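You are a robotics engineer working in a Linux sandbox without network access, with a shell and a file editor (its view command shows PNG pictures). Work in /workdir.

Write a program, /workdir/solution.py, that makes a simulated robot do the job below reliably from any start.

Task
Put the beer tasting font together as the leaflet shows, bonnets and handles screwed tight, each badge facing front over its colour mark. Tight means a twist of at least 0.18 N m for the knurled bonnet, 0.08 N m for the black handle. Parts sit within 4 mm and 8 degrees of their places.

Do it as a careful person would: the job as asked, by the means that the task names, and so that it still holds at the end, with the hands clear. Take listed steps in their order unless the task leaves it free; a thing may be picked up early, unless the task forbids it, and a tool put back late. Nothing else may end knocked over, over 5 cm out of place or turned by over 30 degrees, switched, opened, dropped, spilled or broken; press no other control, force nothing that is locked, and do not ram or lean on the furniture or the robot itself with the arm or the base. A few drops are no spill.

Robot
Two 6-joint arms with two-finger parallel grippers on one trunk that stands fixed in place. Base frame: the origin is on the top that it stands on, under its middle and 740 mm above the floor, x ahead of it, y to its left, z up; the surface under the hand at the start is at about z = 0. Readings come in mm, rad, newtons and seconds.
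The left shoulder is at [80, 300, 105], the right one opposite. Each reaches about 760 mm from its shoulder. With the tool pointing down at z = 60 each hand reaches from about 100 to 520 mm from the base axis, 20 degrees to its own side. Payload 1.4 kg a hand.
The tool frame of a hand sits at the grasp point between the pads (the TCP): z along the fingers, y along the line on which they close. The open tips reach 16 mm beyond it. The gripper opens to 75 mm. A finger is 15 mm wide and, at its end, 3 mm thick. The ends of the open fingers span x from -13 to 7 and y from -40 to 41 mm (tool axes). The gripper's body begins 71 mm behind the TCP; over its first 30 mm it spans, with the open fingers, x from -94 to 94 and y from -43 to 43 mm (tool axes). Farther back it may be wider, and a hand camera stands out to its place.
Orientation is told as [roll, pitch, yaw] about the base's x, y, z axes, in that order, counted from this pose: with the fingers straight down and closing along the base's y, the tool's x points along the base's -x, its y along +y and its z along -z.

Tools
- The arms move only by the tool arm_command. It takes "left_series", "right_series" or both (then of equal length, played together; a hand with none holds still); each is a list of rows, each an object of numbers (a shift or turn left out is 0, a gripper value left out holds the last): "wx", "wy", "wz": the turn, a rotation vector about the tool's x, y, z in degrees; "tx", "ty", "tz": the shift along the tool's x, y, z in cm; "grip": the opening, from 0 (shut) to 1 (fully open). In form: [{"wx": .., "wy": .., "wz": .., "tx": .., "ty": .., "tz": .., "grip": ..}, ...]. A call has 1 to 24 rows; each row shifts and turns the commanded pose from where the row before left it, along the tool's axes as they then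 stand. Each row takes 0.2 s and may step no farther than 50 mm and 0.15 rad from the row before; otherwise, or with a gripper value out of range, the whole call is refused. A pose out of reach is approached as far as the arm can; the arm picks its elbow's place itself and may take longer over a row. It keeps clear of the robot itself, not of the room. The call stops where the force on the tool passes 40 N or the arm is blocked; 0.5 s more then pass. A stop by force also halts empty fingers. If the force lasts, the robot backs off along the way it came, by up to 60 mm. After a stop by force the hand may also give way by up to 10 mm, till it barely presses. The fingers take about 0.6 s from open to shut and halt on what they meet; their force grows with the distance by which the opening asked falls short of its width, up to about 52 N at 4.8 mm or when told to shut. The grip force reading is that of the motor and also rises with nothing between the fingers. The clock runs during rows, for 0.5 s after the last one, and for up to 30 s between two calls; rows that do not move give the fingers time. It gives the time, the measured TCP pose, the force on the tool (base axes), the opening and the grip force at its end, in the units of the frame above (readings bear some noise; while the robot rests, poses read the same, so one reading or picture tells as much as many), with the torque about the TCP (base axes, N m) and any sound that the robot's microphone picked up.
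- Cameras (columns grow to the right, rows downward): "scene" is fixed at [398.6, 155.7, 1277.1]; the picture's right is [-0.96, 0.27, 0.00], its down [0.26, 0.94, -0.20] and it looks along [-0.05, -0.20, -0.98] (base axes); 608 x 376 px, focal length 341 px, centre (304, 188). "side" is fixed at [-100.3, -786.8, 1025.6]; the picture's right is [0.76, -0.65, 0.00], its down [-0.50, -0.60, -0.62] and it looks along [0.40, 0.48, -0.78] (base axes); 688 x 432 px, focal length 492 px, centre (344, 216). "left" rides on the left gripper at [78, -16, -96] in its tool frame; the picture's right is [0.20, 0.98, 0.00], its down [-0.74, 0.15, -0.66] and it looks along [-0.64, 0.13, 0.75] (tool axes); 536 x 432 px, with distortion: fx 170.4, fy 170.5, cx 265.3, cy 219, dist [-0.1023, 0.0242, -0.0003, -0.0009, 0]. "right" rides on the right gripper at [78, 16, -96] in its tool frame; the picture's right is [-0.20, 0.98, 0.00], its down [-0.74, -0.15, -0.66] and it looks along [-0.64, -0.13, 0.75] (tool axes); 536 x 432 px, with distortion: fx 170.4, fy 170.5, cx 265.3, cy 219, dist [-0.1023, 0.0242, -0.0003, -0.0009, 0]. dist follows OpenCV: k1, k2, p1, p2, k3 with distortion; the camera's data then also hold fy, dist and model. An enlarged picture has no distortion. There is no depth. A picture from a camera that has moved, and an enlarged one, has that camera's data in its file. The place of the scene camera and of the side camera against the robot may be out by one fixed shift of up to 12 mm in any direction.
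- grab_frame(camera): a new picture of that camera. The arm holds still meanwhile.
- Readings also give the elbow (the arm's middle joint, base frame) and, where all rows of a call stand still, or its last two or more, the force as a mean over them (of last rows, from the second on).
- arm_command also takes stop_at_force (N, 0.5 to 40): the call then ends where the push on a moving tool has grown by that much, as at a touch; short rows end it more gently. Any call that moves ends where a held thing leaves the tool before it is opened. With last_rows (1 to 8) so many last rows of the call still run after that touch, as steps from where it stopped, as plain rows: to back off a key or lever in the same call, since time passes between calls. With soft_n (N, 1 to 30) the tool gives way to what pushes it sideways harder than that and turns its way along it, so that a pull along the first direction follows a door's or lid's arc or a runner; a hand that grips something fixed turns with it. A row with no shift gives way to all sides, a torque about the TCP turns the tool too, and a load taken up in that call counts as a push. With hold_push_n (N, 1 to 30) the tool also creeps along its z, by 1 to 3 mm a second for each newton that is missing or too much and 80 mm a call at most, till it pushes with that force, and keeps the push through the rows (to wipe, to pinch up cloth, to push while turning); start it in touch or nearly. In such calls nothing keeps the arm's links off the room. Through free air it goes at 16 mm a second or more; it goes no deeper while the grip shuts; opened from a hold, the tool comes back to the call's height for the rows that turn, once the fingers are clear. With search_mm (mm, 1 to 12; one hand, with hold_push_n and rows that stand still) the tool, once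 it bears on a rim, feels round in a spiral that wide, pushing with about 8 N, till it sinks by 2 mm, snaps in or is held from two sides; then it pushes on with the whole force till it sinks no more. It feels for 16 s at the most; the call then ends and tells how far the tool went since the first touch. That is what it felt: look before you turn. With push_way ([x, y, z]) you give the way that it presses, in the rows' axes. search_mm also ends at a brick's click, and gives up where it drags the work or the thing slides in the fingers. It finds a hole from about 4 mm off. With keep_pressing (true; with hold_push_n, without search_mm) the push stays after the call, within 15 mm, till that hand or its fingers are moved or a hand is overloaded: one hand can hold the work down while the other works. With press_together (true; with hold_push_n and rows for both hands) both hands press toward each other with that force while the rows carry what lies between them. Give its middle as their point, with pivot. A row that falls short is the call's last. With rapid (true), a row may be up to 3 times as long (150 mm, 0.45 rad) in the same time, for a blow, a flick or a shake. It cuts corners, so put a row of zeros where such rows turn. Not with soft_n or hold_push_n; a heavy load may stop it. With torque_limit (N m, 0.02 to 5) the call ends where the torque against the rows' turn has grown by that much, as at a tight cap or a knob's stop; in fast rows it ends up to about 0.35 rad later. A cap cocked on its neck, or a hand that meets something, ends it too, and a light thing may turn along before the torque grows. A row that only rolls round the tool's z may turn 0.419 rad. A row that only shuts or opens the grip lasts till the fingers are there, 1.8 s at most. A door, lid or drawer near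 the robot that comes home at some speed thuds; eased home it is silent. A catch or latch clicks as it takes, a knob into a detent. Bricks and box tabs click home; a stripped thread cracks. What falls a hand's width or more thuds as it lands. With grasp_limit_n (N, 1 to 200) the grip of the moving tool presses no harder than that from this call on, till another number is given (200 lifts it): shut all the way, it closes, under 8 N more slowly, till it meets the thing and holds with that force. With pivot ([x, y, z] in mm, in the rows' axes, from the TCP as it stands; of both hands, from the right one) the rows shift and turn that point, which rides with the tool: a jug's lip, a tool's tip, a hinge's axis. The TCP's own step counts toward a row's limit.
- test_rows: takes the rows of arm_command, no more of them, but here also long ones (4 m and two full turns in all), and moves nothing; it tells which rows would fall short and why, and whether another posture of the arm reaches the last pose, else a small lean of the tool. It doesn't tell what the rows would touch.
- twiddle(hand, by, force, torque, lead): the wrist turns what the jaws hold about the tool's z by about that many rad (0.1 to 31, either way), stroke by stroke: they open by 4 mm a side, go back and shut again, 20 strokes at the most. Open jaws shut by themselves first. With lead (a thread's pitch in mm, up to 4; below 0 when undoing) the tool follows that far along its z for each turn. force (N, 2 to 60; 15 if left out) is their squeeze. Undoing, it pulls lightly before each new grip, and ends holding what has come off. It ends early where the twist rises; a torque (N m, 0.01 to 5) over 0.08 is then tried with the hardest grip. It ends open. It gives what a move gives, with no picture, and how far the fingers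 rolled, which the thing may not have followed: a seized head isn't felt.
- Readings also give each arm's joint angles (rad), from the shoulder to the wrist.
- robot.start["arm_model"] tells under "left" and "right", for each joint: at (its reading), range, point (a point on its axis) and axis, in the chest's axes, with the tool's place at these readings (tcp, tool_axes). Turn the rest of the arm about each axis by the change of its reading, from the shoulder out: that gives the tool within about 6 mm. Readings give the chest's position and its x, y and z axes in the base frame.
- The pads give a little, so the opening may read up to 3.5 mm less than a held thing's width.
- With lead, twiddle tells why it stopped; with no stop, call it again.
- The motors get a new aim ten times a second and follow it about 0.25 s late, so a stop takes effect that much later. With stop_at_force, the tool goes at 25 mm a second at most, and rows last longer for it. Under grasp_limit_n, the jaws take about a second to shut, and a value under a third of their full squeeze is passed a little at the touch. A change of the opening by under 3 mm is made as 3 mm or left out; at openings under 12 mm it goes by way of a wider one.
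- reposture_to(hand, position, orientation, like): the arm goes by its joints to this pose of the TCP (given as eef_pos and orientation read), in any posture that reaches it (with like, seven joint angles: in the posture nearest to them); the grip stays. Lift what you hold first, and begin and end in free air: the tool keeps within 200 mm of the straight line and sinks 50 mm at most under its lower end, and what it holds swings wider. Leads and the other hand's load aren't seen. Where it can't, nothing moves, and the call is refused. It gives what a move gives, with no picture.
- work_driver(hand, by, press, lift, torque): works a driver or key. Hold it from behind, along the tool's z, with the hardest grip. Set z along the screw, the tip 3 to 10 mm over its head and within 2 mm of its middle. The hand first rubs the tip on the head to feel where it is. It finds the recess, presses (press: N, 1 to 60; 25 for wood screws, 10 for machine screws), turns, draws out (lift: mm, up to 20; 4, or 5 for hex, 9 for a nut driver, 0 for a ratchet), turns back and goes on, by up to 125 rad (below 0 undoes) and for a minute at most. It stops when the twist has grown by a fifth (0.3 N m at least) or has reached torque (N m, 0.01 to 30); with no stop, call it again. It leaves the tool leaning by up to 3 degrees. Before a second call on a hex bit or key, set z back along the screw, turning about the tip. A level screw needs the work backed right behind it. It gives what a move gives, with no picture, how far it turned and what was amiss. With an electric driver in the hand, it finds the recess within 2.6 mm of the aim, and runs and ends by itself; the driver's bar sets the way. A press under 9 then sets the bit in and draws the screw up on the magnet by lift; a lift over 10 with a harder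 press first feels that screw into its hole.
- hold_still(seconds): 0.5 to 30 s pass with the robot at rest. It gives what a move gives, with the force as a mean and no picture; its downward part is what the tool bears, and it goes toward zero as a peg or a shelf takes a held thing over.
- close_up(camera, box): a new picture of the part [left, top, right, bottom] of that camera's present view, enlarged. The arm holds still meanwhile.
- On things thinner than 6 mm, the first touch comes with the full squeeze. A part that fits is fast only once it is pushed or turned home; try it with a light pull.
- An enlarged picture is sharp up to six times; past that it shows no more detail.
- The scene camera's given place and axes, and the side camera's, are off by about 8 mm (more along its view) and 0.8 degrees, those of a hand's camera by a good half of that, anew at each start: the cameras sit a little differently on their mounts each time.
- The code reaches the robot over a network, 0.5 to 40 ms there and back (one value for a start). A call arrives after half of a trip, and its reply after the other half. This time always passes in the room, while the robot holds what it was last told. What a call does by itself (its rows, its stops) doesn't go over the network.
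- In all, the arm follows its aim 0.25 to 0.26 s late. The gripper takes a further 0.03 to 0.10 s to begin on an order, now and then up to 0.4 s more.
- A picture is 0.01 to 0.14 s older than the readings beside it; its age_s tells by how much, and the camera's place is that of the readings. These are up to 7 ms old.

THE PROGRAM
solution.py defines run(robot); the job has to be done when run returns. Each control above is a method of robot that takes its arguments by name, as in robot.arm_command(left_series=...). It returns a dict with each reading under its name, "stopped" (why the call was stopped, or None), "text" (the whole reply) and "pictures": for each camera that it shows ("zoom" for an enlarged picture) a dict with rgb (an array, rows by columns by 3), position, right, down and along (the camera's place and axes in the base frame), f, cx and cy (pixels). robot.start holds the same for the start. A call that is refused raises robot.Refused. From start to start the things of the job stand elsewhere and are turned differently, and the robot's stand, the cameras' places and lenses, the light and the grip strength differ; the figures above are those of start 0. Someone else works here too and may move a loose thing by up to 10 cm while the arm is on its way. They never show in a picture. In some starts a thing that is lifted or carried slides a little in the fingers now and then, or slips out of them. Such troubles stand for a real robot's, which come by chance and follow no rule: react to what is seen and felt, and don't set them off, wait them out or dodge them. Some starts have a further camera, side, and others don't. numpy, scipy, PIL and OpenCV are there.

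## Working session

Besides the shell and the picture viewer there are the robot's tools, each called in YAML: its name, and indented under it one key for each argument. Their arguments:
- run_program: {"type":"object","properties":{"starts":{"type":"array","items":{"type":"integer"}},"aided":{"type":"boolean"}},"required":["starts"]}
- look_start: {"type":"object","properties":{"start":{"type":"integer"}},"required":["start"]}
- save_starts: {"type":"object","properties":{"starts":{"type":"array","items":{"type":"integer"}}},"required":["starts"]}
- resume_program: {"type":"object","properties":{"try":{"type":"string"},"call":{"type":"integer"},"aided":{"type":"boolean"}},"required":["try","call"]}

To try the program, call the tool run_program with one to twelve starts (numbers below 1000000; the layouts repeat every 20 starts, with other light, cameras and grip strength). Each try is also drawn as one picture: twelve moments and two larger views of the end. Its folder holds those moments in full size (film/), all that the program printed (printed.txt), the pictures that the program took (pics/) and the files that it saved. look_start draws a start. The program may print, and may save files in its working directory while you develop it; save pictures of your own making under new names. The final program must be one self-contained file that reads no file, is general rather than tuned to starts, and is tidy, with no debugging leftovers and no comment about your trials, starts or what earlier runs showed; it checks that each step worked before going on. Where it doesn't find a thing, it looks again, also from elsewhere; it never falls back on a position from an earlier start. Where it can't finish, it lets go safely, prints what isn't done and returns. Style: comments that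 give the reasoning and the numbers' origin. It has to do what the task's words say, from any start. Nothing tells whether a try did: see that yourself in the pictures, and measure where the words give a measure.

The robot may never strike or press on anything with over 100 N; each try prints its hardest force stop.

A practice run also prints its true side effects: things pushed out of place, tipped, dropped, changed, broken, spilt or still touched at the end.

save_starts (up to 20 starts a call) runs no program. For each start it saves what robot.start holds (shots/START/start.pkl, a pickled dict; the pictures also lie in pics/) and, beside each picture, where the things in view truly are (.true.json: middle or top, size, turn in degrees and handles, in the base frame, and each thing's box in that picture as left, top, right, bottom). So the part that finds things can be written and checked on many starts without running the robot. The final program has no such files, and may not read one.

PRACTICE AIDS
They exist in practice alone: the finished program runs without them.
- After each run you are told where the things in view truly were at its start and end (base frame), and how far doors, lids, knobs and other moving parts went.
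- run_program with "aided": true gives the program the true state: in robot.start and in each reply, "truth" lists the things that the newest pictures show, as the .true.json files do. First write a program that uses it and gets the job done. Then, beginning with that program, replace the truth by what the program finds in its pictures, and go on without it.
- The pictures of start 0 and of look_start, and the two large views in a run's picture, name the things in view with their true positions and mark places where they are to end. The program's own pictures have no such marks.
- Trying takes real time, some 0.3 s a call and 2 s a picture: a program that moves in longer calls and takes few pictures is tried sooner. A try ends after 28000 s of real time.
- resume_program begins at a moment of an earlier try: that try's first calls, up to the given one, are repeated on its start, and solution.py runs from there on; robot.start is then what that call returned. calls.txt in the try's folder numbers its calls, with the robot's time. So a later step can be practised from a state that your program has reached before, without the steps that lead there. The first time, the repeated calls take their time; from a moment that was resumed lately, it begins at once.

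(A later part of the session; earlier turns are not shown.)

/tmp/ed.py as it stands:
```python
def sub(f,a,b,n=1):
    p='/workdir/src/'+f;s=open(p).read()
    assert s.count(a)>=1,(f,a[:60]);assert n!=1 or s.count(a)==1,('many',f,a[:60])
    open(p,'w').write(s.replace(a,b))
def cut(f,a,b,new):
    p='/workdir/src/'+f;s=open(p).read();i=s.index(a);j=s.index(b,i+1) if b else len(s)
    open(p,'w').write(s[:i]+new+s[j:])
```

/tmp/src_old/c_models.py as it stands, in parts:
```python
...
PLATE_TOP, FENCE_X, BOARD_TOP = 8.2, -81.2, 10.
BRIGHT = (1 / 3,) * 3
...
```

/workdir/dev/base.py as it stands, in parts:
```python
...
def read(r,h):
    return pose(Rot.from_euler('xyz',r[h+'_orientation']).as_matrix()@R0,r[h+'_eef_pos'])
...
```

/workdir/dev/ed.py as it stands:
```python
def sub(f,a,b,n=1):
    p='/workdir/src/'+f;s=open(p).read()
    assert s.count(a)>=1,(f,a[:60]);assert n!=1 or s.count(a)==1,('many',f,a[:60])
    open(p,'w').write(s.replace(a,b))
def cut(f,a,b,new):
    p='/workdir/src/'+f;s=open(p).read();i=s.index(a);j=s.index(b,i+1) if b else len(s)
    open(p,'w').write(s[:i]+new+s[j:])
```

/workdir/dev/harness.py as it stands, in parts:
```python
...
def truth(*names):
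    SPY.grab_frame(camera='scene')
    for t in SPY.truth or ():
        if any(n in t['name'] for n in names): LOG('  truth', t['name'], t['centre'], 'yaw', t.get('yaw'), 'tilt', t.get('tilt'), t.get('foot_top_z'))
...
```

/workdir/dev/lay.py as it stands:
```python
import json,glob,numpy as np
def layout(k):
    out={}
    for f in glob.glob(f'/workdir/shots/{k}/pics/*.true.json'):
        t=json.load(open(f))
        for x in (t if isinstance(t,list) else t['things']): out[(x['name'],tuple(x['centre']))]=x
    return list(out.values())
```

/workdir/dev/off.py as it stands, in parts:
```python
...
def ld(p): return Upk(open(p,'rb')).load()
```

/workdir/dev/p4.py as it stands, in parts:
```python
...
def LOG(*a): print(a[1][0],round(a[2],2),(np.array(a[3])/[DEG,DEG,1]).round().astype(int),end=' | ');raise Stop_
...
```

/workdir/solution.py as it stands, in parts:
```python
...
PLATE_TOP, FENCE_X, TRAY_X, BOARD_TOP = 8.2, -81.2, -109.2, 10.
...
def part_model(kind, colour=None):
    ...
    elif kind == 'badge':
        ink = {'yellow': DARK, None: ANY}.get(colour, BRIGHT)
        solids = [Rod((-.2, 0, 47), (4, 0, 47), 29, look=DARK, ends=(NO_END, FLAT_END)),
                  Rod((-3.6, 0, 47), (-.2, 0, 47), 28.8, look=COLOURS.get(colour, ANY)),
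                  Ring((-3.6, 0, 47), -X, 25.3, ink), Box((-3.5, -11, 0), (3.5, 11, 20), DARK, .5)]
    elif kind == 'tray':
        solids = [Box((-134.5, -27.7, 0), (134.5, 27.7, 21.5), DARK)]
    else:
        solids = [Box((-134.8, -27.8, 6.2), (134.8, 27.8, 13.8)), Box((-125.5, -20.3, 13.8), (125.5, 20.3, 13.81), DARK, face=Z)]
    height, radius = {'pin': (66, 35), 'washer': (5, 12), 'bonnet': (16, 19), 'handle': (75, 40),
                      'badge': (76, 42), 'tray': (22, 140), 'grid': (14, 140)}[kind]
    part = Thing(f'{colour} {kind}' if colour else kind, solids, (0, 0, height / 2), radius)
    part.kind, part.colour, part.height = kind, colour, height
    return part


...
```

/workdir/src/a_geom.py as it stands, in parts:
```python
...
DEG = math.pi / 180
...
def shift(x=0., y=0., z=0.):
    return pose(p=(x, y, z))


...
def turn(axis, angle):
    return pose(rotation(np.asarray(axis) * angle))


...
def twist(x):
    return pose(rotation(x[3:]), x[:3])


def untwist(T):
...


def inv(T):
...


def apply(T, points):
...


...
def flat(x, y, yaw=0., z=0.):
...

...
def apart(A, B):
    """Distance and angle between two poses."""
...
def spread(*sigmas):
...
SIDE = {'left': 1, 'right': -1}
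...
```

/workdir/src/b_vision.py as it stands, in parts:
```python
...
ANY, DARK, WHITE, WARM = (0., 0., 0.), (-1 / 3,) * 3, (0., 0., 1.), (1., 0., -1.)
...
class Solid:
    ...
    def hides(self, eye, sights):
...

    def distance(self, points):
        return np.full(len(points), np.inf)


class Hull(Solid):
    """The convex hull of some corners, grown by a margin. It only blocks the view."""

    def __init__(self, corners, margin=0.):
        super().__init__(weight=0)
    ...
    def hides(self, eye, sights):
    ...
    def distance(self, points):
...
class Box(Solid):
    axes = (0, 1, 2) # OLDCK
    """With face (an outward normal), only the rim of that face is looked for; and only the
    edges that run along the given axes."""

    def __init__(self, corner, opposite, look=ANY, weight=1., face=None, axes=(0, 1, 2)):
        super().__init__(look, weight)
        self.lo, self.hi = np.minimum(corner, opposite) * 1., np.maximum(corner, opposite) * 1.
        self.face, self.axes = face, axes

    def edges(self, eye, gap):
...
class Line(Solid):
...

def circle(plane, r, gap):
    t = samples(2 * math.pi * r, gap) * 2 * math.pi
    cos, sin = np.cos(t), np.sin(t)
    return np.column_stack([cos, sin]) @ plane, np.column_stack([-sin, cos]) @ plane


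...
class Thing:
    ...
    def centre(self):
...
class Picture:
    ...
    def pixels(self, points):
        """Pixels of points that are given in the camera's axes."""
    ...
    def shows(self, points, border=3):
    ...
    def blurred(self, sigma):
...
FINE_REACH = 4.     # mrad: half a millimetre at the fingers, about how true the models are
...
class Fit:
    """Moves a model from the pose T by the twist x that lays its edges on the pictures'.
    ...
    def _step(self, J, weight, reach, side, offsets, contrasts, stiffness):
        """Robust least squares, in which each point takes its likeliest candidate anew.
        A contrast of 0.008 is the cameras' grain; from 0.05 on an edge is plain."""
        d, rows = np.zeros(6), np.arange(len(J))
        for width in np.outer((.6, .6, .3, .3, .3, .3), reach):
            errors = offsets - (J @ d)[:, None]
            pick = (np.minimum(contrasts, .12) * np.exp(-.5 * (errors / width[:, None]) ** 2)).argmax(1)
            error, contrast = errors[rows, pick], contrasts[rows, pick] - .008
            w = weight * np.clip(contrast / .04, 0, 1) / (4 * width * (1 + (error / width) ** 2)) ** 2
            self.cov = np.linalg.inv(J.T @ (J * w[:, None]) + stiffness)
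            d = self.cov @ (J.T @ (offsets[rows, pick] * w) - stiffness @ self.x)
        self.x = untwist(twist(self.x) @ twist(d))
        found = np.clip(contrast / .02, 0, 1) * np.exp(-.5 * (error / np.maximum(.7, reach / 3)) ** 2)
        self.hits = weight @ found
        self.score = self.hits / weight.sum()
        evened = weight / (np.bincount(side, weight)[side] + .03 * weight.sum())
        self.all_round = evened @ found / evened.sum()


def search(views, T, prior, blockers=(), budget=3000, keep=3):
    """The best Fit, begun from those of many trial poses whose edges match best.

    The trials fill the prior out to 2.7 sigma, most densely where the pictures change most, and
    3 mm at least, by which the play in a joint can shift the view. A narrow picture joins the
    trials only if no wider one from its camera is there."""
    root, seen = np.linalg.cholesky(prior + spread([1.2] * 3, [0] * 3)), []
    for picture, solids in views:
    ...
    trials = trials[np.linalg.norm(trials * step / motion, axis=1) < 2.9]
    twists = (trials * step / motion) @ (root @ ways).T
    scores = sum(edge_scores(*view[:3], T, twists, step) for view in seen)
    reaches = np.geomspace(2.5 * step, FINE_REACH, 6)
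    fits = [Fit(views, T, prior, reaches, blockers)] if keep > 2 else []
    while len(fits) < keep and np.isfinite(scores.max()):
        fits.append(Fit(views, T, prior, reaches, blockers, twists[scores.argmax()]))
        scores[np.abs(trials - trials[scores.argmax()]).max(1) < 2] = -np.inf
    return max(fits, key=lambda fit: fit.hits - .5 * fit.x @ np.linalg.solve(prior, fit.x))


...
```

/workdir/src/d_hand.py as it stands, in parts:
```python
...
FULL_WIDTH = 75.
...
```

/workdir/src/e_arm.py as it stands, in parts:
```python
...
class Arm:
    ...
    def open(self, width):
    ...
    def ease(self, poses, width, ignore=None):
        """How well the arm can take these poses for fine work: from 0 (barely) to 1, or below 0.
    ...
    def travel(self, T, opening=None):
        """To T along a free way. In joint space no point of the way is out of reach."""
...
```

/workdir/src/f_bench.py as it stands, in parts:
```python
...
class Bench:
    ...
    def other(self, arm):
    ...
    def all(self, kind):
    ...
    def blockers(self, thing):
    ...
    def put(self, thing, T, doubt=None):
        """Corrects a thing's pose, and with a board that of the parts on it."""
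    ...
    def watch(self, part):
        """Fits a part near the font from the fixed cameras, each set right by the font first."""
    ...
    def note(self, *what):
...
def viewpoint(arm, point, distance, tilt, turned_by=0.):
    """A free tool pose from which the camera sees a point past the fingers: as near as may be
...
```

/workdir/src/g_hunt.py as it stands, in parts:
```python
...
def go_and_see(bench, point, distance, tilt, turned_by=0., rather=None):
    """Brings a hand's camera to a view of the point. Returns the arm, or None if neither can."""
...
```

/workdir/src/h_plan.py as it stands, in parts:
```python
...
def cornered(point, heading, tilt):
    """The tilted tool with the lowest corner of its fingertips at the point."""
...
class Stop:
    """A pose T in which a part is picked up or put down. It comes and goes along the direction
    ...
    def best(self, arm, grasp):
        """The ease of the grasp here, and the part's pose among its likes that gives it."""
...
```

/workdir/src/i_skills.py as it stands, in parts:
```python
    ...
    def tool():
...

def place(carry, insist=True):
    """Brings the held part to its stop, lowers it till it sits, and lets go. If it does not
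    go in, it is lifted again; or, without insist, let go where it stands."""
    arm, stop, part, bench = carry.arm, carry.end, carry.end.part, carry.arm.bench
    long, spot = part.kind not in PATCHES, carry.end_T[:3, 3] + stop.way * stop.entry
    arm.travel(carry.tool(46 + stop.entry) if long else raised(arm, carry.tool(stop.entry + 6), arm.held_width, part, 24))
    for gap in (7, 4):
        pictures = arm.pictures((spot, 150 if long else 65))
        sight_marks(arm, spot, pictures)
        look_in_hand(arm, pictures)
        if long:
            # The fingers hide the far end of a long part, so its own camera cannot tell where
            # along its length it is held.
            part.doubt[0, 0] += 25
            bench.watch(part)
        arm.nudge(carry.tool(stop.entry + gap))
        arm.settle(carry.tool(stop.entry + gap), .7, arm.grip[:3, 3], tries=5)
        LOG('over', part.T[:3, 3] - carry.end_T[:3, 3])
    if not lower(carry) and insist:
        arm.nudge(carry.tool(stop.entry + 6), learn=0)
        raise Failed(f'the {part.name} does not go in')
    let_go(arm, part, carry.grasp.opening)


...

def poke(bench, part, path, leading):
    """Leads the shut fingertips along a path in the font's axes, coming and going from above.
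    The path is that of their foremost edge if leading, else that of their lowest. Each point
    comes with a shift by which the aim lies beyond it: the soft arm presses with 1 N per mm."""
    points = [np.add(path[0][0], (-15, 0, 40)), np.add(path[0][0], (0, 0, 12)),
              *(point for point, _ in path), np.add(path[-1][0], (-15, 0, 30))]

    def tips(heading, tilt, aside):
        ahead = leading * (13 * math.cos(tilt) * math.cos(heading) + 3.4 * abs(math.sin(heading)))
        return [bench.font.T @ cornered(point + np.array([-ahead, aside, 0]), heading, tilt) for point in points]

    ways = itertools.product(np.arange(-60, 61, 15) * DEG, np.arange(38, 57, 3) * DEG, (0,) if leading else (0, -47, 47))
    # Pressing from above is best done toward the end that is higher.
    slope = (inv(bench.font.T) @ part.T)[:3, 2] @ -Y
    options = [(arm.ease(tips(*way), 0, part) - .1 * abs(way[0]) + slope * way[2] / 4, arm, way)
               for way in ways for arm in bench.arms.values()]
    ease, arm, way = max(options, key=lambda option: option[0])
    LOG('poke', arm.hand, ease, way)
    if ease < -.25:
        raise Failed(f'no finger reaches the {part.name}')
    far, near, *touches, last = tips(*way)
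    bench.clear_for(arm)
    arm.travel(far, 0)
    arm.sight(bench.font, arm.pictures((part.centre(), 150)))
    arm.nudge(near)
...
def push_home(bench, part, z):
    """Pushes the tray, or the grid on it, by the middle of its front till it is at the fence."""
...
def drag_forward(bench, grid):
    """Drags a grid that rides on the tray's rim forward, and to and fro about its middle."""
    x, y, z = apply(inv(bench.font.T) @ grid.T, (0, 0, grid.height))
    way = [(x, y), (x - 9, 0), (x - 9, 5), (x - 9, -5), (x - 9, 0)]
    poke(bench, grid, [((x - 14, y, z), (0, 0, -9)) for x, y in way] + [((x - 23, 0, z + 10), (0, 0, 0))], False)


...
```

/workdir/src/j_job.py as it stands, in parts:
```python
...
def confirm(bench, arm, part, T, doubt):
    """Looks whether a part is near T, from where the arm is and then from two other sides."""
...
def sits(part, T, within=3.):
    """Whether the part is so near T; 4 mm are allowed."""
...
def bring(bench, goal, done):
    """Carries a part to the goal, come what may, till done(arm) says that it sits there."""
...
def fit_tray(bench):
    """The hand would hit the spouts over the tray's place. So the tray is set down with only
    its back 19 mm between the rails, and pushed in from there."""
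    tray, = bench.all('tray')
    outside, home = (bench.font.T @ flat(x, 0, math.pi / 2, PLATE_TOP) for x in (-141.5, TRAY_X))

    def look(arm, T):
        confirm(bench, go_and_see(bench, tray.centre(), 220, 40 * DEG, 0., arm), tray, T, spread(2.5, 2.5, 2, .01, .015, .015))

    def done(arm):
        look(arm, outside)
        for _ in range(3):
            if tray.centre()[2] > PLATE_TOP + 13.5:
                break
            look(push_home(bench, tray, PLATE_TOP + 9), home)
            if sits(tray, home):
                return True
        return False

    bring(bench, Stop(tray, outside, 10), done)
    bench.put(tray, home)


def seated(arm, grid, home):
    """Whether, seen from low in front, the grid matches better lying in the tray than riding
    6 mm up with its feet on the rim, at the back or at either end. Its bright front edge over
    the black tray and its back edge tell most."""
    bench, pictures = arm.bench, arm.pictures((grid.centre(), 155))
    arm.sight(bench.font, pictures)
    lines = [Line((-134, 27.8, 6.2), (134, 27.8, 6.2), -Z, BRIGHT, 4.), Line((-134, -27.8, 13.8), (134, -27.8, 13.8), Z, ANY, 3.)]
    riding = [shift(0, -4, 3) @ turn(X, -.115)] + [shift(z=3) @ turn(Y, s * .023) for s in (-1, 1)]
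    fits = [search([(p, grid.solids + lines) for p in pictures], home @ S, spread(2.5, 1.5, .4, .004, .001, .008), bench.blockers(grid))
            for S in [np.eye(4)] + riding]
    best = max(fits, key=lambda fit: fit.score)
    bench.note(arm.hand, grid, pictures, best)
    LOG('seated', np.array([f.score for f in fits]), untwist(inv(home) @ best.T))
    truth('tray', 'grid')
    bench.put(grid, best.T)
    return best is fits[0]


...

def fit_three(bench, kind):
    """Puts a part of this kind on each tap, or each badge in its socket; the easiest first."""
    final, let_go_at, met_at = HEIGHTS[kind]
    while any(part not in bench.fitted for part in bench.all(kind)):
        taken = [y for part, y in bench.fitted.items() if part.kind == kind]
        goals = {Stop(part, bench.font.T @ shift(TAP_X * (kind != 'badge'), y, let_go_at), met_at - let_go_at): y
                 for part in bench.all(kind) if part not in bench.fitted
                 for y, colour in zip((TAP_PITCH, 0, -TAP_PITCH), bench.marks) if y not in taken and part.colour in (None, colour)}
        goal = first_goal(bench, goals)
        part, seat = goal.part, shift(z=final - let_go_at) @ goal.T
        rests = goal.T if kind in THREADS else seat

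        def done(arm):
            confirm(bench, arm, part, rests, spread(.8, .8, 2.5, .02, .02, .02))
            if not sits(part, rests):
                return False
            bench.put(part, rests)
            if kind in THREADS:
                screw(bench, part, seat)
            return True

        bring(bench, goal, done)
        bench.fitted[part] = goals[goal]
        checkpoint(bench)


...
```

View /tmp/a.png

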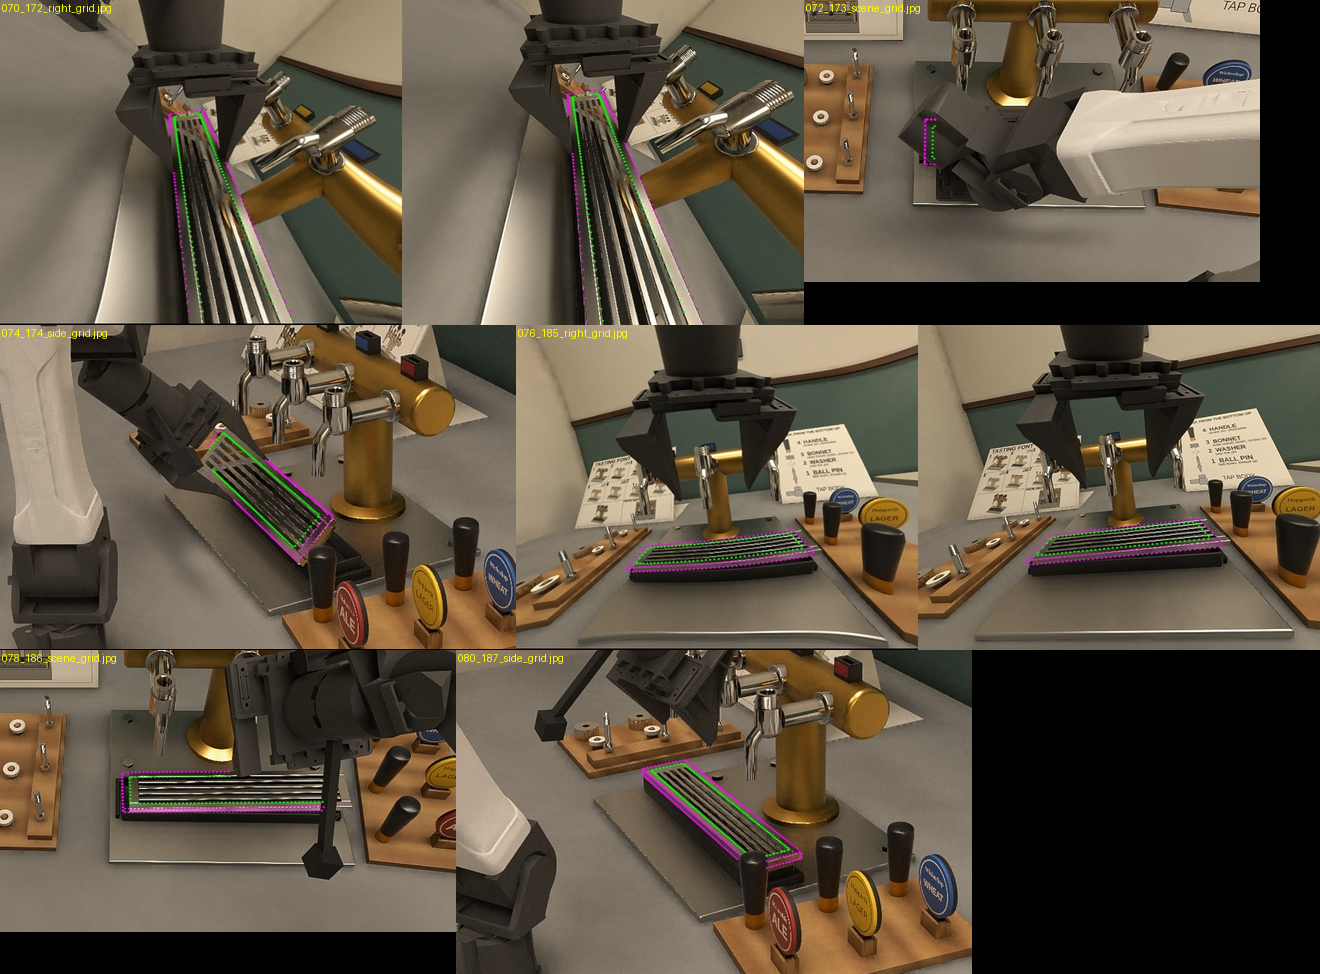

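```bash
cd /workdir; cat > dev/t20.py <<'EOF'
exec(open('dev/off.py').read())
class Spy: pass
ends=[Box((-134.8,-27.8,6.2),(134.8,27.8,13.8),axes=(1,)),Box((-125.5,-20.3,13.8),(125.5,20.3,13.81),DARK,face=Z,axes=(1,))]
def scan(d,solids):
    out=[]
    for s in np.arange(-15,15.1,1.5):
        f=Fit([(p,solids) for p in d['pictures']],d['T']@shift(s),spread(.4,.2,.2,.001,.001,.001),(FINE_REACH,),d['blockers'])
        out.append(f.hits)
    return np.array(out)
print(' '*40,' '.join(f'{s:3.0f}' for s in np.arange(-15,15.1,1.5)))
for run in sys.argv[1:]:
    for f in sorted(glob.glob(f'runs/{run}/fits/*_grid.jpg')):
        n=f.split('/')[-1];d=ld(f'runs/{run}/fits/{n[:3]}.pkl');h=scan(d,ends)
        print(f'{n[:-9]:18s}',f"{d['T'][1,3]:6.1f} {d['T'][1,0]:4.1f} {np.arange(-15,15.1,1.5)[h.argmax()]:5.1f}   ",' '.join(f'{v:3.0f}' for v in h))
EOF
python dev/t20.py 032_start3 032_start2; ./lg 032_start2 148 300 -a | grep -E "truth drip|seated|font \[" | cut -c1-150;  grep font runs/032_start[23]/log.txt | grep "font \["
```

```text
                                         -15 -14 -12 -10  -9  -8  -6  -4  -3  -2   0   2   3   4   6   8   9  10  12  14  15
008_10_scene       -603.8  0.6 -15.0     22  12  17  19  20  21  14  10  13  11  18  13  10   9   5   4  10  10  10   5   6
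059_143_right      -603.5  0.6 -13.5     12  14  11   3   0   1   5  12  12   5   2   2   3   3   2   2   3   4   3   3   3
060_146_right      -604.3  0.6 -15.0     17  13   7   2   2   4   9  10   6   3   2   2   2   2   3   3   2   2   1   1   2
061_149_right      -603.6  0.6 -13.5     16  16  15  13   8   4   4   5   5   4   3   3   3   3   2   1   2   4   5   5   4
062_158_right      -600.9  0.6 -10.5      9  13  15  16  14   8   3   4   8  12  13  10   7   6   5   6   6   7   9   9   8
064_162_right      -142.2  1.0  -6.0     16  12   5   2   5  11  16  13   7   5   4   4   5   6   6   7   6   4   4   5   5
066_163_scene      -142.2  1.0  13.5      1   0   1   2   2   2   3   3   3   3   2   3   2   3   2   2   2   4   4   6   5
068_164_side       -143.1  1.0 -10.5     28  29  29  34  33  27  20  26  32  30  30  27  17  16  17  20  22  22  21  17  16
070_172_right      -142.8  1.0 -12.0     13  14  15  13   9   8   8   8   9  11  11   8   4   5   7   9   9   8   6   3   4
072_173_scene      -142.6  1.0   1.5      2   3   2   2   3   1   3   4   3   2   5   6   4   4   3   5   2   3   3   4   4
074_174_side       -142.1  1.0  -9.0     17  19  25  32  34  29  22  21  26  31  32  31  24  18  20  21  24  23  21  18  14
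076_185_right      -143.7  1.0 -10.5     10  13  24  29  22   8   6   7  12  17  20  13  11   9   9  13  13  12  12  16  16
078_186_scene      -144.3  1.0   9.0     12   8   5   9  20  18   7  10  14  11  14   8  13  15   7  12  24   6   9  19  14
080_187_side       -144.3  1.0  -9.0     23  27  31  37  38  34  28  22  27  30  31  28  24  16  16  23  23  22  23  22  24
083_199_right      -142.6  1.0 -15.0     37  33  29  32  33  26  24  22  20  19  22  22  22  23  26  26  26  25  30  33  36
087_222_right      -143.5  1.0  -3.0     21  22  20  21  17  16  18  20  27  24  22  20  17  18  21  19  20  19  22  23  27
090_237_right      -142.8  1.0 -10.5     15  16  20  29  25  15   8   9  10  17  24  18  12  13  15  14   9  10  12  15  18
092_238_scene      -142.5  1.0   7.5      5  11  20  18   8   3   8  14  16  14  11  15  13   7  13  22   4  13  18  17  11
094_239_side       -142.5  1.0 -12.0     32  35  39  37  30  21  17  20  26  28  27  25  20  14  13  17  20  21  19  21  23
097_251_right      -142.2  1.0 -13.5     33  37  28  25  28  27  25  24  23  22  22  23  27  26  26  24  25  25  27  33  36
008_10_scene       -663.7  0.1   1.5     15  17  23  24  22  19  19  20  24  31  34  36  33  22  16  16  15  19  23  22  19
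065_152_right      -664.9  0.1 -12.0      8  14  15   7   2   1   3   9  13  12  10   6   2   0   1   1   1   2   2   2   2
066_155_right      -665.1  0.1   1.5      3   4   8  12  11   6   1   1   4  11  16  19  16   8   3   1   1   2   2   1   1
067_158_right      -664.8  0.1   0.0      6  10  12  15   9   3   1   5  10  15  18  18  13   6   2   0   0   1   0   0   0
068_163_right      -665.1  0.1  -1.5      8  16  18  13   4   1   3   9  16  20  19  13   5   2   3   8  11   9   5   2   0
070_167_right      -251.5  1.0  -1.5     13  12   7   7   9  11  13  13  13  14  12   7   3   2   6   9   9   6   2   1   1
072_168_scene      -253.2  1.0   0.0     30  28  28  27  27  28  26  26  28  29  34  28  26  23  28  27  24  21  23  24  26
074_169_side       -252.8  1.0   1.5     10  13  17  19  17  19  16  11  12  19  25  30  29  25  18  14  17  22  27  28  26
076_177_right      -251.1  1.0 -12.0      8  13  14  10   8   8  10  13  13  12  13  11   9   8   9   9   7   4   3   6   9
078_178_scene      -251.8  1.0   0.0     27  26  28  26  23  26  22  19  28  32  39  32  26  26  29  31  27  27  26  28  30
080_179_side       -251.4  1.0   1.5     24  20  20  22  25  29  28  20  16  18  25  30  29  26  17  12  17  20  23  26  26
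082_193_right      -250.7  1.0   1.5     11  12  10  10  14  17  14   4   3   5  13  26  25  18  16  10  13  16  23  23  17
084_194_scene      -251.1  1.0  13.5     20  21  19  18  16  14  15  14  23  25  25  23  24  24  26  20  20  20  28  29  25
086_195_side       -251.0  1.0   3.0     15  19  26  27  19  12  11  16  19  20  22  26  28  21  15  12  12  17  21  22  19
089_207_right      -252.3  1.0   0.0     25  25  21  25  25  13  12  18  16  29  38  31  27  22  21  18  19  18  15  20  20
093_231_right      -250.5  1.0   0.0     23  22  20  22  28  18  16  16  18  27  39  38  22  24  22  19  20  25  23  22  21
096_247_right      -250.0  1.0   3.0      9   8   6   5   9  15  11  13  10   5   9  20  21  21  14  19  21  19  18  18  19
098_248_scene      -250.2  1.0  15.0     18  21  20  16  15  17  18  17  22  25  22  22  23  28  26  20  19  24  26  25  30
100_249_side       -250.3  1.0   4.5     17  22  27  24  15  13  11  18  20  19  20  20  27  28  20  13   9  13  18  21  24
103_260_right      -250.0  1.0   1.5     21  21  18  19  25  19  13  15  13  20  36  40  29  26  26  26  20  22  20  20  22
107_284_right      -250.0  1.0   1.5     21  22  20  22  29  24  16  15  14  19  33  35  24  21  24  23  23  24  22  18  21
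110_300_right      -250.3  1.0  13.5      9   8   7   9  12  14  12   9   3   6  13  20  21  19  17  19  19  19  18  22  20
112_301_scene      -249.8  1.0  12.0     19  18  16  14  12  12  17  24  24  21  20  25  26  23  21  21  23  30  31  30  27
114_302_side       -249.6  1.0   1.5     20  26  27  18  12  11  20  20  19  21  25  28  24  15  13  13  16  20  24  25  20
117_314_right      -251.3  1.0   0.0     21  21  22  24  28  20  15  15  15  25  38  33  29  23  24  25  24  18  20  20  24
[148]  truth drip grid [314.0, -663.0, 7.0] yaw 5.0 tilt 0 [0.0, 14.0]
[196]  truth drip grid [338.0, -248.0, 34.0] yaw 89.0 tilt 1 [24.0, 44.0]
[207] seated [0.37 0.29 0.66 0.28] [-0.62 -0.55 3.3 -0. -0.02 -0. ]
[208]  truth drip grid [338.0, -248.0, 34.0] yaw 89.0 tilt 1 [24.0, 44.0]
[231] seated [0.35 0.28 0.67 0.27] [1.16 0.08 3.19 -0. -0.02 -0. ]
[232]  truth drip grid [337.0, -246.0, 34.0] yaw 90.0 tilt 1 [24.0, 44.0]
[250]  truth drip grid [330.0, -246.0, 34.0] yaw 92.0 tilt 1 [24.0, 44.0]
[260] seated [0.4 0.32 0.67 0.29] [1.68 0.54 3.18 -0. -0.02 0. ]
[261]  truth drip grid [336.0, -246.0, 34.0] yaw 90.0 tilt 1 [24.0, 44.0]
[284] seated [0.34 0.27 0.69 0.28] [1.69 -0.29 3.38 -0. -0.02 -0.01]
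[285]  truth drip grid [338.0, -245.0, 34.0] yaw 89.0 tilt 1 [24.0, 44.0]
runs/032_start2/log.txt:[77] ('yellow', 'blue', 'red') font [ 408.42 -253.04]
runs/032_start3/log.txt:[70] ('yellow', 'blue', 'red') font [ 422.6  -142.56]
```

```bash
cd /workdir; cat > dev/t21.py <<'EOF'
exec(open('dev/off.py').read())
class Spy: pass
rows=[]
for run,ns in (('032_start3',(8,59,61,70,74,76,78,80,83,97)),('032_start2',(8,65,68,76,78,80,82,84,86,89))):
    for n in ns:
        d=ld(f'runs/{run}/fits/{n:03d}.pkl');p=d['pictures'][-1]
        xs,ys=np.arange(-160,160.1,.4),np.arange(-35,35.1,.4)
        P=np.dstack([*np.meshgrid(xs,ys),np.full((len(ys),len(xs)),13.8)])
        uv=p.pixels(apply(inv(p.C)@d['T'],P)).astype(np.float32)
        im=cv2.remap(p.rgb,uv,None,cv2.INTER_CUBIC)
        for x in (-134.8,-125.5,125.5,134.8): im[:12,round((x+160)/.4)]=(255,0,0);im[-12:,round((x+160)/.4)]=(255,0,0)
        im=np.hstack([im[:,:190],np.zeros((len(im),4,3),np.uint8),im[:,-190:],np.full((len(im),10,3),255,np.uint8)])
        cv2.putText(im,f'{run[-1]}:{n}',(2,30),0,.6,(255,255,0),1);rows.append(im)
im=np.vstack([np.hstack(rows[k:k+4]) for k in range(0,20,4)])
cv2.imwrite('/tmp/a.png',im[...,::-1])
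EOF
python dev/t21.py
```

```text
(no output)
```

View /tmp/a.png

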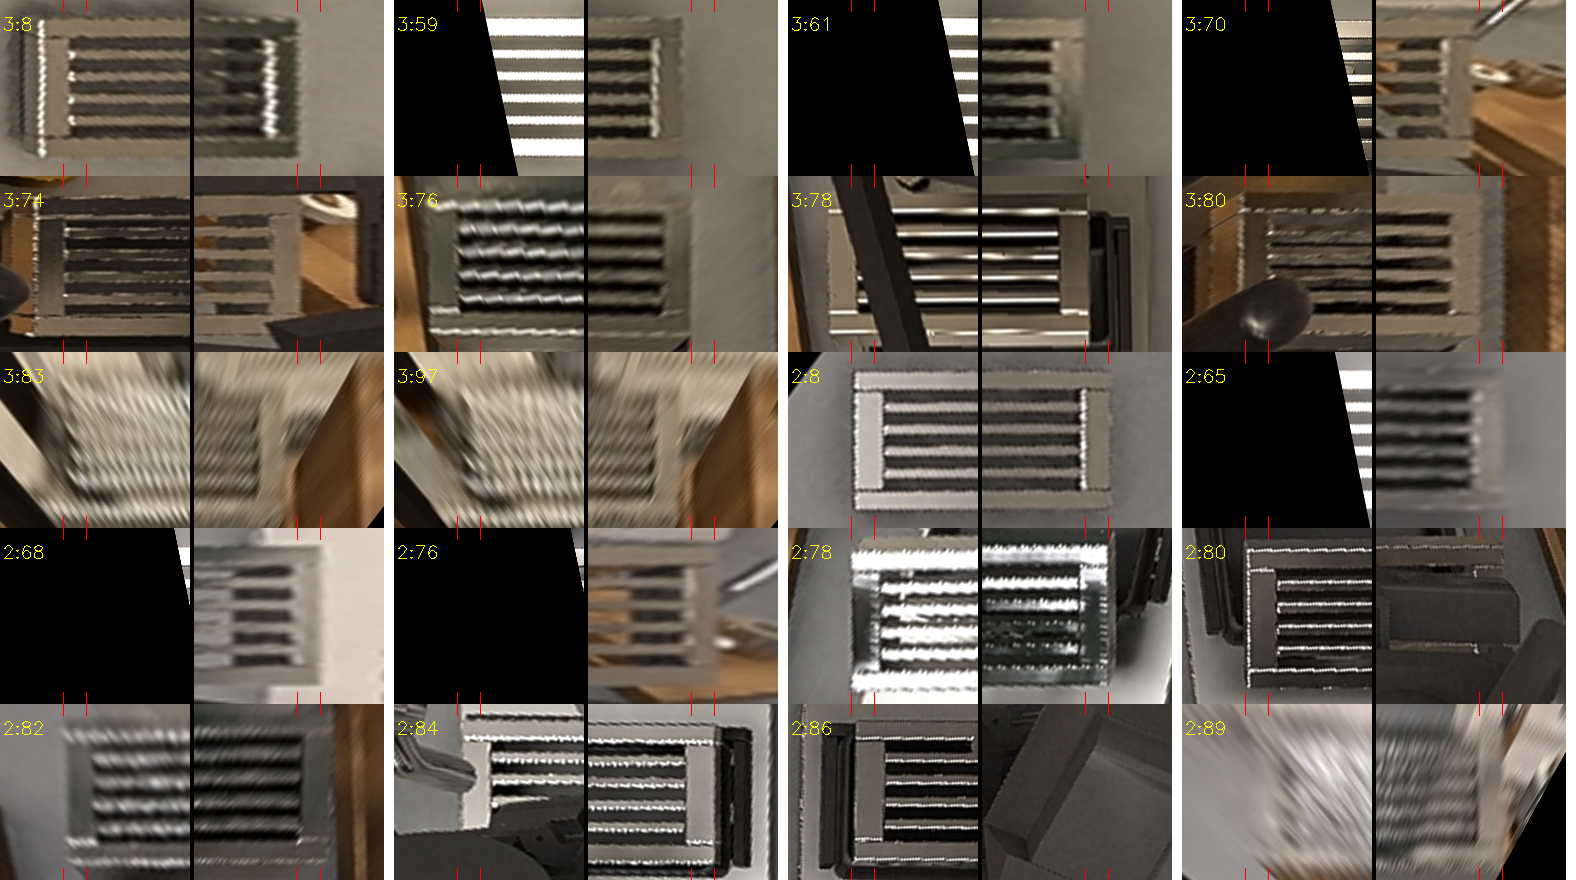

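```bash
cd /workdir; cat > dev/t22.py <<'EOF'
exec(open('dev/off.py').read())
class Spy: pass
def slot_ends(picture, T, blockers):
    xs, ys, found = np.arange(92, 156, .5), np.arange(-22, 22.1, .5), []
    for end in (-1, 1):
        points = apply(T, np.dstack([*np.meshgrid(end * xs, ys), np.full((len(ys), len(xs)), 13.8)]))
        local, eye = apply(inv(picture.C), points), picture.C[:3, 3]
        sights = (points[::22, 22:-22:6] - eye).reshape(-1, 3)
        if not picture.shows(local).all() or np.any([t.hides(eye, sights) for t in blockers], 0).mean() > .15:
            found.append((np.nan,0));continue
        grey = np.log(cv2.remap(picture.blurred(.7), picture.pixels(local).astype(np.float32), None, cv2.INTER_LINEAR).mean(2) + 30)
        stripes = np.abs(np.hanning(len(ys)) * np.exp(2j * math.pi * ys / 8.9) @ (grey - grey.mean(0))) / len(ys) * 4
        steps = np.convolve(stripes, np.r_[np.full(20, -1.5 / 20), np.full(20, 1 / 20)], 'valid')
        k=steps.argmax()
        found.append((end * (xs[k + 20] -.25 - 123), steps[k]))
    return found
for run in sys.argv[1:]:
  for run in glob.glob(f'runs/{run}*'):
    print(run)
    for f in sorted(glob.glob(f'{run}/fits/*_grid.jpg')):
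        n=f.split('/')[-1];d=ld(f'{run}/fits/{n[:3]}.pkl')
        print(f'{n[:-9]:15s}',f"{d['T'][1,3]:6.1f} {d['T'][1,0]:4.1f}",' | '.join(' '.join(f'{s:5.1f}/{q:.2f}' if q else '     -    ' for s,q in slot_ends(p,d['T'],d['blockers'])) for p in d['pictures']))
EOF
python dev/t22.py 032_start3 032_start2 032_start1
```

```text
runs/032_start3
008_10_scene    -603.8  0.6      -          -     | -10.2/0.27 -13.2/0.14
059_143_right   -603.5  0.6      -     -14.8/0.25 |      -     -14.2/0.35
060_146_right   -604.3  0.6      -     -14.2/0.21 |      -     -13.8/0.25
061_149_right   -603.6  0.6      -     -12.2/0.36 |      -     -11.8/0.39
062_158_right   -600.9  0.6      -      -4.8/0.05 |      -      -6.2/0.05
064_162_right   -142.2  1.0      -     -16.2/0.16 |      -     -15.8/0.14
066_163_scene   -142.2  1.0      -          -    
068_164_side    -143.1  1.0 -11.8/0.18      -    
070_172_right   -142.8  1.0      -     -13.2/0.22 |      -     -13.8/0.21
072_173_scene   -142.6  1.0      -          -    
074_174_side    -142.1  1.0 -12.2/0.26      -    
076_185_right   -143.7  1.0 -11.8/0.37 -10.2/0.24 | -11.2/0.42  -8.8/0.32
078_186_scene   -144.3  1.0      -      -7.8/0.52
080_187_side    -144.3  1.0      -      -9.2/0.31
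083_199_right   -142.6  1.0  16.8/0.00  13.2/0.02 | -12.8/0.01  17.8/0.02
087_222_right   -143.5  1.0  21.2/-0.00  17.8/0.03 |   7.8/0.00  15.8/0.04
090_237_right   -142.8  1.0 -10.8/0.34 -10.2/0.27 | -10.8/0.41 -10.2/0.33
092_238_scene   -142.5  1.0      -     -11.2/0.54
094_239_side    -142.5  1.0      -     -12.2/0.44
097_251_right   -142.2  1.0  21.2/0.00  17.8/0.02 |  21.2/0.00  19.2/0.03
runs/032_start2
008_10_scene    -663.7  0.1   1.2/0.29  -0.2/0.22 |      -       0.2/0.28
065_152_right   -664.9  0.1      -      -1.8/0.31 |      -      -1.8/0.28
066_155_right   -665.1  0.1      -       0.2/0.45 |      -       1.2/0.43
067_158_right   -664.8  0.1      -      -0.2/0.43 |      -      -0.8/0.48
068_163_right   -665.1  0.1      -      -1.2/0.29 |      -       0.2/0.24
070_167_right   -251.5  1.0      -      -3.2/0.16 |      -      -3.8/0.17
072_168_scene   -253.2  1.0  -0.2/0.44  -0.2/0.41
074_169_side    -252.8  1.0   0.2/0.20      -    
076_177_right   -251.1  1.0      -      -1.8/0.22 |      -      -1.8/0.24
078_178_scene   -251.8  1.0  -0.2/0.42   2.8/0.40
080_179_side    -251.4  1.0   0.8/0.51      -    
082_193_right   -250.7  1.0   0.2/0.18   4.2/0.28 |  -0.2/0.20   3.8/0.32
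084_194_scene   -251.1  1.0      -       0.2/0.45
086_195_side    -251.0  1.0   1.8/0.65      -    
089_207_right   -252.3  1.0  -3.2/0.02   3.8/0.01 |  -1.2/0.02      -    
093_231_right   -250.5  1.0  -4.8/0.01   3.8/0.00 |  -0.8/0.03      -    
096_247_right   -250.0  1.0   0.8/0.20   7.2/0.34 |   1.2/0.23   7.2/0.39
098_248_scene   -250.2  1.0      -       0.2/0.41
100_249_side    -250.3  1.0   2.8/0.68      -    
103_260_right   -250.0  1.0  -1.2/0.01   2.8/-0.00 |   0.2/0.02      -    
107_284_right   -250.0  1.0   8.2/0.03   5.2/0.01 |   0.8/0.03      -    
110_300_right   -250.3  1.0  -0.2/0.20   5.2/0.31 |   0.2/0.25   5.8/0.40
112_301_scene   -249.8  1.0      -      -2.2/0.42
114_302_side    -249.6  1.0   0.2/0.69      -    
117_314_right   -251.3  1.0  15.2/0.01   5.2/0.01 |   0.2/0.04      -    
runs/032_start1
008_10_scene    -556.9  0.3  -0.8/0.28  -0.8/0.22 |  -1.2/0.19  -0.8/0.09
074_181_right   -556.0  0.3      -      -3.8/0.25 |      -      -3.8/0.27
075_184_right   -557.2  0.3      -      -1.2/0.48 |      -      -0.8/0.45
076_188_right   -557.0  0.3      -      -1.2/0.50 |      -      -0.8/0.51
077_195_right   -555.1  0.3      -       1.2/0.19 |      -       0.8/0.17
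079_199_right   -132.3  1.0      -      -2.2/0.23 |      -      -2.2/0.23
081_200_scene   -131.3  1.0  -2.8/0.18      -    
083_201_side    -131.7  1.0  -5.2/0.28  -4.8/0.19
085_209_right   -139.4  1.0      -      -2.2/0.29 |      -      -1.8/0.26
087_210_scene   -140.1  1.0  -1.2/0.51      -    
089_211_side    -140.0  1.0      -      -2.2/0.21
091_223_right   -139.0  1.0  -0.2/0.41   0.8/0.29 |  -0.2/0.49   0.8/0.33
093_224_scene   -138.7  1.0  -0.8/0.73   2.2/0.08
095_225_side    -138.8  1.0  -2.8/0.09   1.8/0.21
098_238_right   -139.3  1.0   0.8/0.01  22.8/0.01 |  -1.2/0.08   0.8/0.08
```

```bash
cd /workdir; cat > /tmp/e.py <<'EOF'
exec(open('/workdir/dev/ed.py').read())
V='src/b_vision.py'
sub(V,'''    def distance(self, points):
        return np.full(len(points), np.inf)

''','''    def distance(self, points):
        return np.full(len(points), np.inf)

    def measures(self, picture, T, blockers):
        """What it tells other than by edges: offsets (mm), and how they go with a twist."""
        return ()

''')
sub(V,'''    axes = (0, 1, 2) # OLDCK
''','')
sub(V,'''def circle(plane, r, gap):''','''class Slots(Solid):
    """Slots along x, from -reach to reach, in a face at height z. Where their stripes stop
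    tells the lengthwise position, which chrome's many glinting edges leave in doubt."""

    def __init__(self, reach, z, pitch, count):
        super().__init__(weight=0)
        self.reach, self.z, self.ys = reach, z, np.arange(0, count * pitch, .5) - count * pitch / 2
        self.wave = np.hanning(len(self.ys)) * np.exp(2j * math.pi * self.ys / pitch) * 4 / len(self.ys)

    def measures(self, picture, T, blockers):
        xs, eye = self.reach + np.arange(-32, 32, .5), picture.C[:3, 3]
        for end in (-1, 1):
            points = apply(T, np.stack(np.broadcast_arrays(end * xs, self.ys[:, None], self.z), -1))
            local, sights = apply(inv(picture.C), points), (points[::22, 22:-22:6] - eye).reshape(-1, 3)
            if not picture.shows(local).all() or np.any([t.hides(eye, sights) for t in blockers], 0).mean() > .15:
                continue
            rgb = cv2.remap(picture.blurred(.7), picture.pixels(local).astype(np.float32), None, cv2.INTER_LINEAR)
            grey = np.log(rgb.mean(2) + 30)
            # Stripes over 10 mm, against none over the next 10. A true end gives 0.15 to 0.7.
            steps = np.convolve(np.abs(self.wave @ (grey - grey.mean(0))), np.repeat((-1.5, 1), 20) / 20, 'valid')
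            if steps.max() > .13:
                point = np.array([end * self.reach, 0, self.z])
                sight = point - apply(inv(T), eye)
                rate = X - Z * sight[0] / sight[2]
                yield end * (xs[steps.argmax() + 20] - self.reach), np.r_[rate, np.cross(point, rate)]


def circle(plane, r, gap):''')
sub(V,'''        self.all_round = evened @ found / evened.sum()
''','''        self.all_round = evened @ found / evened.sum()

    def heed(self, measures):
        """Takes in further measures, each good to 1.3 mm."""
        d = np.zeros(6)
        for offset, rate in measures:
            gain = self.cov @ rate / (rate @ self.cov @ rate + 1.3 ** 2)
            d, self.cov = d + gain * (offset - rate @ d), self.cov - np.outer(gain, rate @ self.cov)
        self.x, self.T = untwist(twist(self.x) @ twist(d)), self.T @ twist(d)
''')
sub(V,'''    return max(fits, key=lambda fit: fit.hits - .5 * fit.x @ np.linalg.solve(prior, fit.x))
''','''    best = max(fits, key=lambda fit: fit.hits - .5 * fit.x @ np.linalg.solve(prior, fit.x))
    best.heed([m for p, solids in views for solid in solids for m in solid.measures(p, best.T, blockers)])
    return best
''')
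sub('src/c_models.py','''        solids = [Box((-134.8, -27.8, 6.2), (134.8, 27.8, 13.8)), Box((-125.5, -20.3, 13.8), (125.5, 20.3, 13.81), DARK, face=Z)]
''','''        solids = [Box((-134.8, -27.8, 6.2), (134.8, 27.8, 13.8), axes=(0,)), Slots(123, 13.8, 8.9, 5),
                  Box((-123, -20.3, 13.8), (123, 20.3, 13.81), DARK, face=Z, axes=(0,))]
''')
S='src/i_skills.py'
sub(S,'''            part.doubt[0, 0] += 25
            bench.watch(part)
''','''            part.doubt[0, 0] += 16
            bench.watch(part)
            look_across(bench.other(arm), part)
''')
sub(S,'''def place(carry, insist=True):''','''def look_across(arm, part):
    """The idle hand looks from the front at its own side's end of a long part."""
    end = apply(arm.bench.font.T, (TRAY_X - 20, 90 * SIDE[arm.hand], part.centre()[2]))
    T = viewpoint(arm, end, 220, 25 * DEG, .5 * SIDE[arm.hand])
    if T is not None:
        if apart(T, arm.tool())[0] > 30:
            arm.travel(T, FULL_WIDTH)
        pictures = arm.pictures((end, 110))
        if arm.sight(arm.bench.font, pictures):
            arm.sight(part, pictures)


def place(carry, insist=True):''')
cut(S,'def poke(bench','    ease, arm, way = max(options','''def poke(bench, part, path, leading=False, asides=(0,)):
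    """Leads the shut fingertips along a path in the font's axes, coming and going from above.
    The path is that of their foremost edge if leading, else that of their lowest. Each point
    comes with a shift by which the aim lies beyond it: the soft arm presses with 1 N per mm.
    The whole path may be moved along the font by one of the asides."""
    points = [np.add(path[0][0], (-15, 0, 40)), np.add(path[0][0], (0, 0, 12)),
              *(point for point, _ in path), np.add(path[-1][0], (-15, 0, 30))]

    def tips(heading, tilt, aside):
        ahead = leading * (13 * math.cos(tilt) * math.cos(heading) + 3.4 * abs(math.sin(heading)))
        return [bench.font.T @ cornered(point + np.array([-ahead, aside, 0]), heading, tilt) for point in points]

    ways = itertools.product(np.arange(-60, 61, 15) * DEG, np.arange(38, 57, 3) * DEG, asides)
    # Pressing from above is best done toward the end that is higher.
    slope = (inv(bench.font.T) @ part.T)[:3, 2] @ -Y
    options = [(arm.ease(tips(*way), 0, part) - .1 * abs(way[0]) + slope * way[2] / 4, arm, way)
               for way in ways for arm in bench.arms.values()]
''')
sub(S,'''[((x - 23, 0, z + 10), (0, 0, 0))], False)
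''','''[((x - 23, 0, z + 10), (0, 0, 0))], asides=(0, -47, 47))


def push_end(bench, grid, side):
    """Pushes the grid by its left (1) or right (-1) end till the fingers meet the tray's end."""
    tray, = bench.all('tray')
    out, flush = (side * apply(inv(bench.font.T), part.centre())[1] + 139 for part in (grid, tray))
    way = (max(out, flush) + 7, 0), (flush, 3), (flush + 8, 0)
    poke(bench, grid, [((TRAY_X - 17, side * y, PLATE_TOP + 17), (0, -side * beyond, 0)) for y, beyond in way])
''')
J='src/j_job.py'
sub(J,'''    bench.put(tray, home)
''','''    bench.put(tray, home @ shift(np.clip(apply(inv(home), tray.centre())[0], -2, 2)))
''')
cut(J,'def seated(arm','def fit_three','''def riding_side(arm, grid, home):
    """Where, seen from low in front, the grid rides 6 mm up with its feet on the tray's rim: at
    the back (0), at the left (1) or the right end (-1), or None if it lies in the tray. Its bright
    front edge over the black tray and its back edge tell most."""
    bench, pictures = arm.bench, arm.pictures((grid.centre(), 155))
    arm.sight(bench.font, pictures)
    solids = grid.solids + [Line((-134, 27.8, 6.2), (134, 27.8, 6.2), -Z, BRIGHT, 4.),
                            Line((-134, -27.8, 13.8), (134, -27.8, 13.8), Z, ANY, 3.)]
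    ways = {None: np.eye(4), 0: shift(0, -4, 3) @ turn(X, -.115), **{s: shift(z=3) @ turn(Y, -s * .023) for s in (-1, 1)}}
    fits = {side: search([(p, solids) for p in pictures], home @ S, spread(1.5, 1.5, .4, .004, .001, .008), bench.blockers(grid))
            for side, S in ways.items()}
    side = max(fits, key=lambda side: fits[side].score)
    bench.note(arm.hand, grid, pictures, fits[side])
    LOG('riding', side, np.array([f.score for f in fits.values()]), untwist(inv(home) @ fits[side].T))
    truth('tray', 'grid')
    bench.put(grid, fits[side].T)
    return side


def fit_grid(bench):
    """To pass under the spouts, the grid is held leaning by 45 degrees. Its front edge is set on
    the tray's rim; let go, it tips down, and its chamfered feet centre it. They do so from 2 mm
    too far back to 6 mm too far forward, and a push mends the latter, so the aim is forward."""
    tray, grid = bench.all('tray') + bench.all('grid')
    hinge = shift(TRAY_X - 27.8, apply(inv(bench.font.T), tray.centre())[1], PLATE_TOP + 22.2)
    leaning, home = (bench.font.T @ shift(x) @ hinge @ turn(Y, -lean) @ flat(27.8, 0, math.pi / 2, -6.2)
                     for x, lean in ((-4, 45 * DEG), (0, 0)))

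    def done(arm):
        for _ in range(7):
            arm = go_and_see(bench, apply(home, grid.middle), 220, 40 * DEG, 0., arm)
            confirm(bench, arm, grid, home, spread(5, 3, 2, .05, .01, .02))
            if not sits(grid, home, 25):
                break
            along = apply(inv(home), grid.centre())[0]
            side = np.sign(along) if abs(along) > 3 else riding_side(push_home(bench, grid, PLATE_TOP + 22), grid, home)
            if side is None:
                return True
            if side:
                push_end(bench, grid, side)
            else:
                drag_forward(bench, grid)
        return False

    bring(bench, Stop(grid, leaning, 10, leaning[:3, 2]), done)


''')
EOF
python /tmp/e.py; cat dev/lay.py; cat dev/p4.py; python - <<'EOF'
exec(open('/workdir/dev/off.py').read())
for k in range(20):
    L=layout(k);print(k,[(x['name'][:14],x['centre'],x.get('tilt')) for x in L if x.get('tilt',0)>8 and 'leaflet' not in x['name'] and 'card' not in x['name']])
EOF
```

```text
import json,glob,numpy as np
def layout(k):
    out={}
    for f in glob.glob(f'/workdir/shots/{k}/pics/*.true.json'):
        t=json.load(open(f))
        for x in (t if isinstance(t,list) else t['things']): out[(x['name'],tuple(x['centre']))]=x
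    return list(out.values())
exec(open('dev/off.py').read())
class Stop_(Exception): pass
def LOG(*a): print(a[1][0],round(a[2],2),(np.array(a[3])/[DEG,DEG,1]).round().astype(int),end=' | ');raise Stop_
for k in map(int,sys.argv[1:]):
    b=fake(k);print(k,end=' ')
    t,g=parts(b,'tray')[0],parts(b,'grid')[0]
    lean=b.font.T@shift(TRAY_X-31.3,0,30.4)@turn(Y,-45*DEG)@flat(27.8,0,math.pi/2,-6.2)
    for p,goal in ((t,Stop(t,b.font.T@flat(-141.5,0,math.pi/2,PLATE_TOP),10)),(g,Stop(g,lean,10,lean[:3,2]))):
        c=best_carry(b,list_grasps(p.kind),Stop(p,p.T,16),goal);print(c and round(c.ease,2),end=' ')
        p.T=b.font.T@flat(TRAY_X,0,math.pi/2,PLATE_TOP)
        if p is t:
            try: push_home(b,t,17)
            except Stop_: pass
    g.T=shift(3,0,19)@t.T@turn(Y,-.023)
    for f,p in ((drag_forward,(g,)),(push_home,(g,30))):
        try: f(b,*p)
        except Stop_: pass
    print()
0 []
1 []
2 []
3 []
4 [('black handle', [265.0, -314.0, 12.0], 87), ('black handle', [315.0, -336.0, 21.0], 87)]
5 [('black handle', [291.0, -371.0, 22.0], 86)]
6 [('black handle', [296.0, -293.0, 21.0], 87)]
7 [('black handle', [204.0, -289.0, 12.0], 86)]
8 [('black handle', [425.0, -247.0, 22.0], 86)]
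9 []
10 []
11 []
12 [('black handle', [303.0, -323.0, 22.0], 86)]
13 [('black handle', [384.0, -221.0, 12.0], 86)]
14 [('black handle', [219.0, -381.0, 12.0], 86)]
15 [('black handle', [362.0, -183.0, 22.0], 107)]
16 []
17 [('black handle', [284.0, -339.0, 22.0], 87), ('black handle', [345.0, -327.0, 21.0], 93)]
18 [('black handle', [339.0, -299.0, 21.0], 85)]
19 []Traceback (most recent call last):
  File "/tmp/e.py", line 3, in <module>
    sub(V,'''    def distance(self, points):
    ~~~^^^^^^^^^^^^^^^^^^^^^^^^^^^^^^^^^^^^^
            return np.full(len(points), np.inf)
            ^^^^^^^^^^^^^^^^^^^^^^^^^^^^^^^^^^^
    ...<7 lines>...
    
    
    ''')
    ^^^^
  File "<string>", line 2, in sub
FileNotFoundError: [Errno 2] No such file or directory: '/workdir/src/src/b_vision.py'
```

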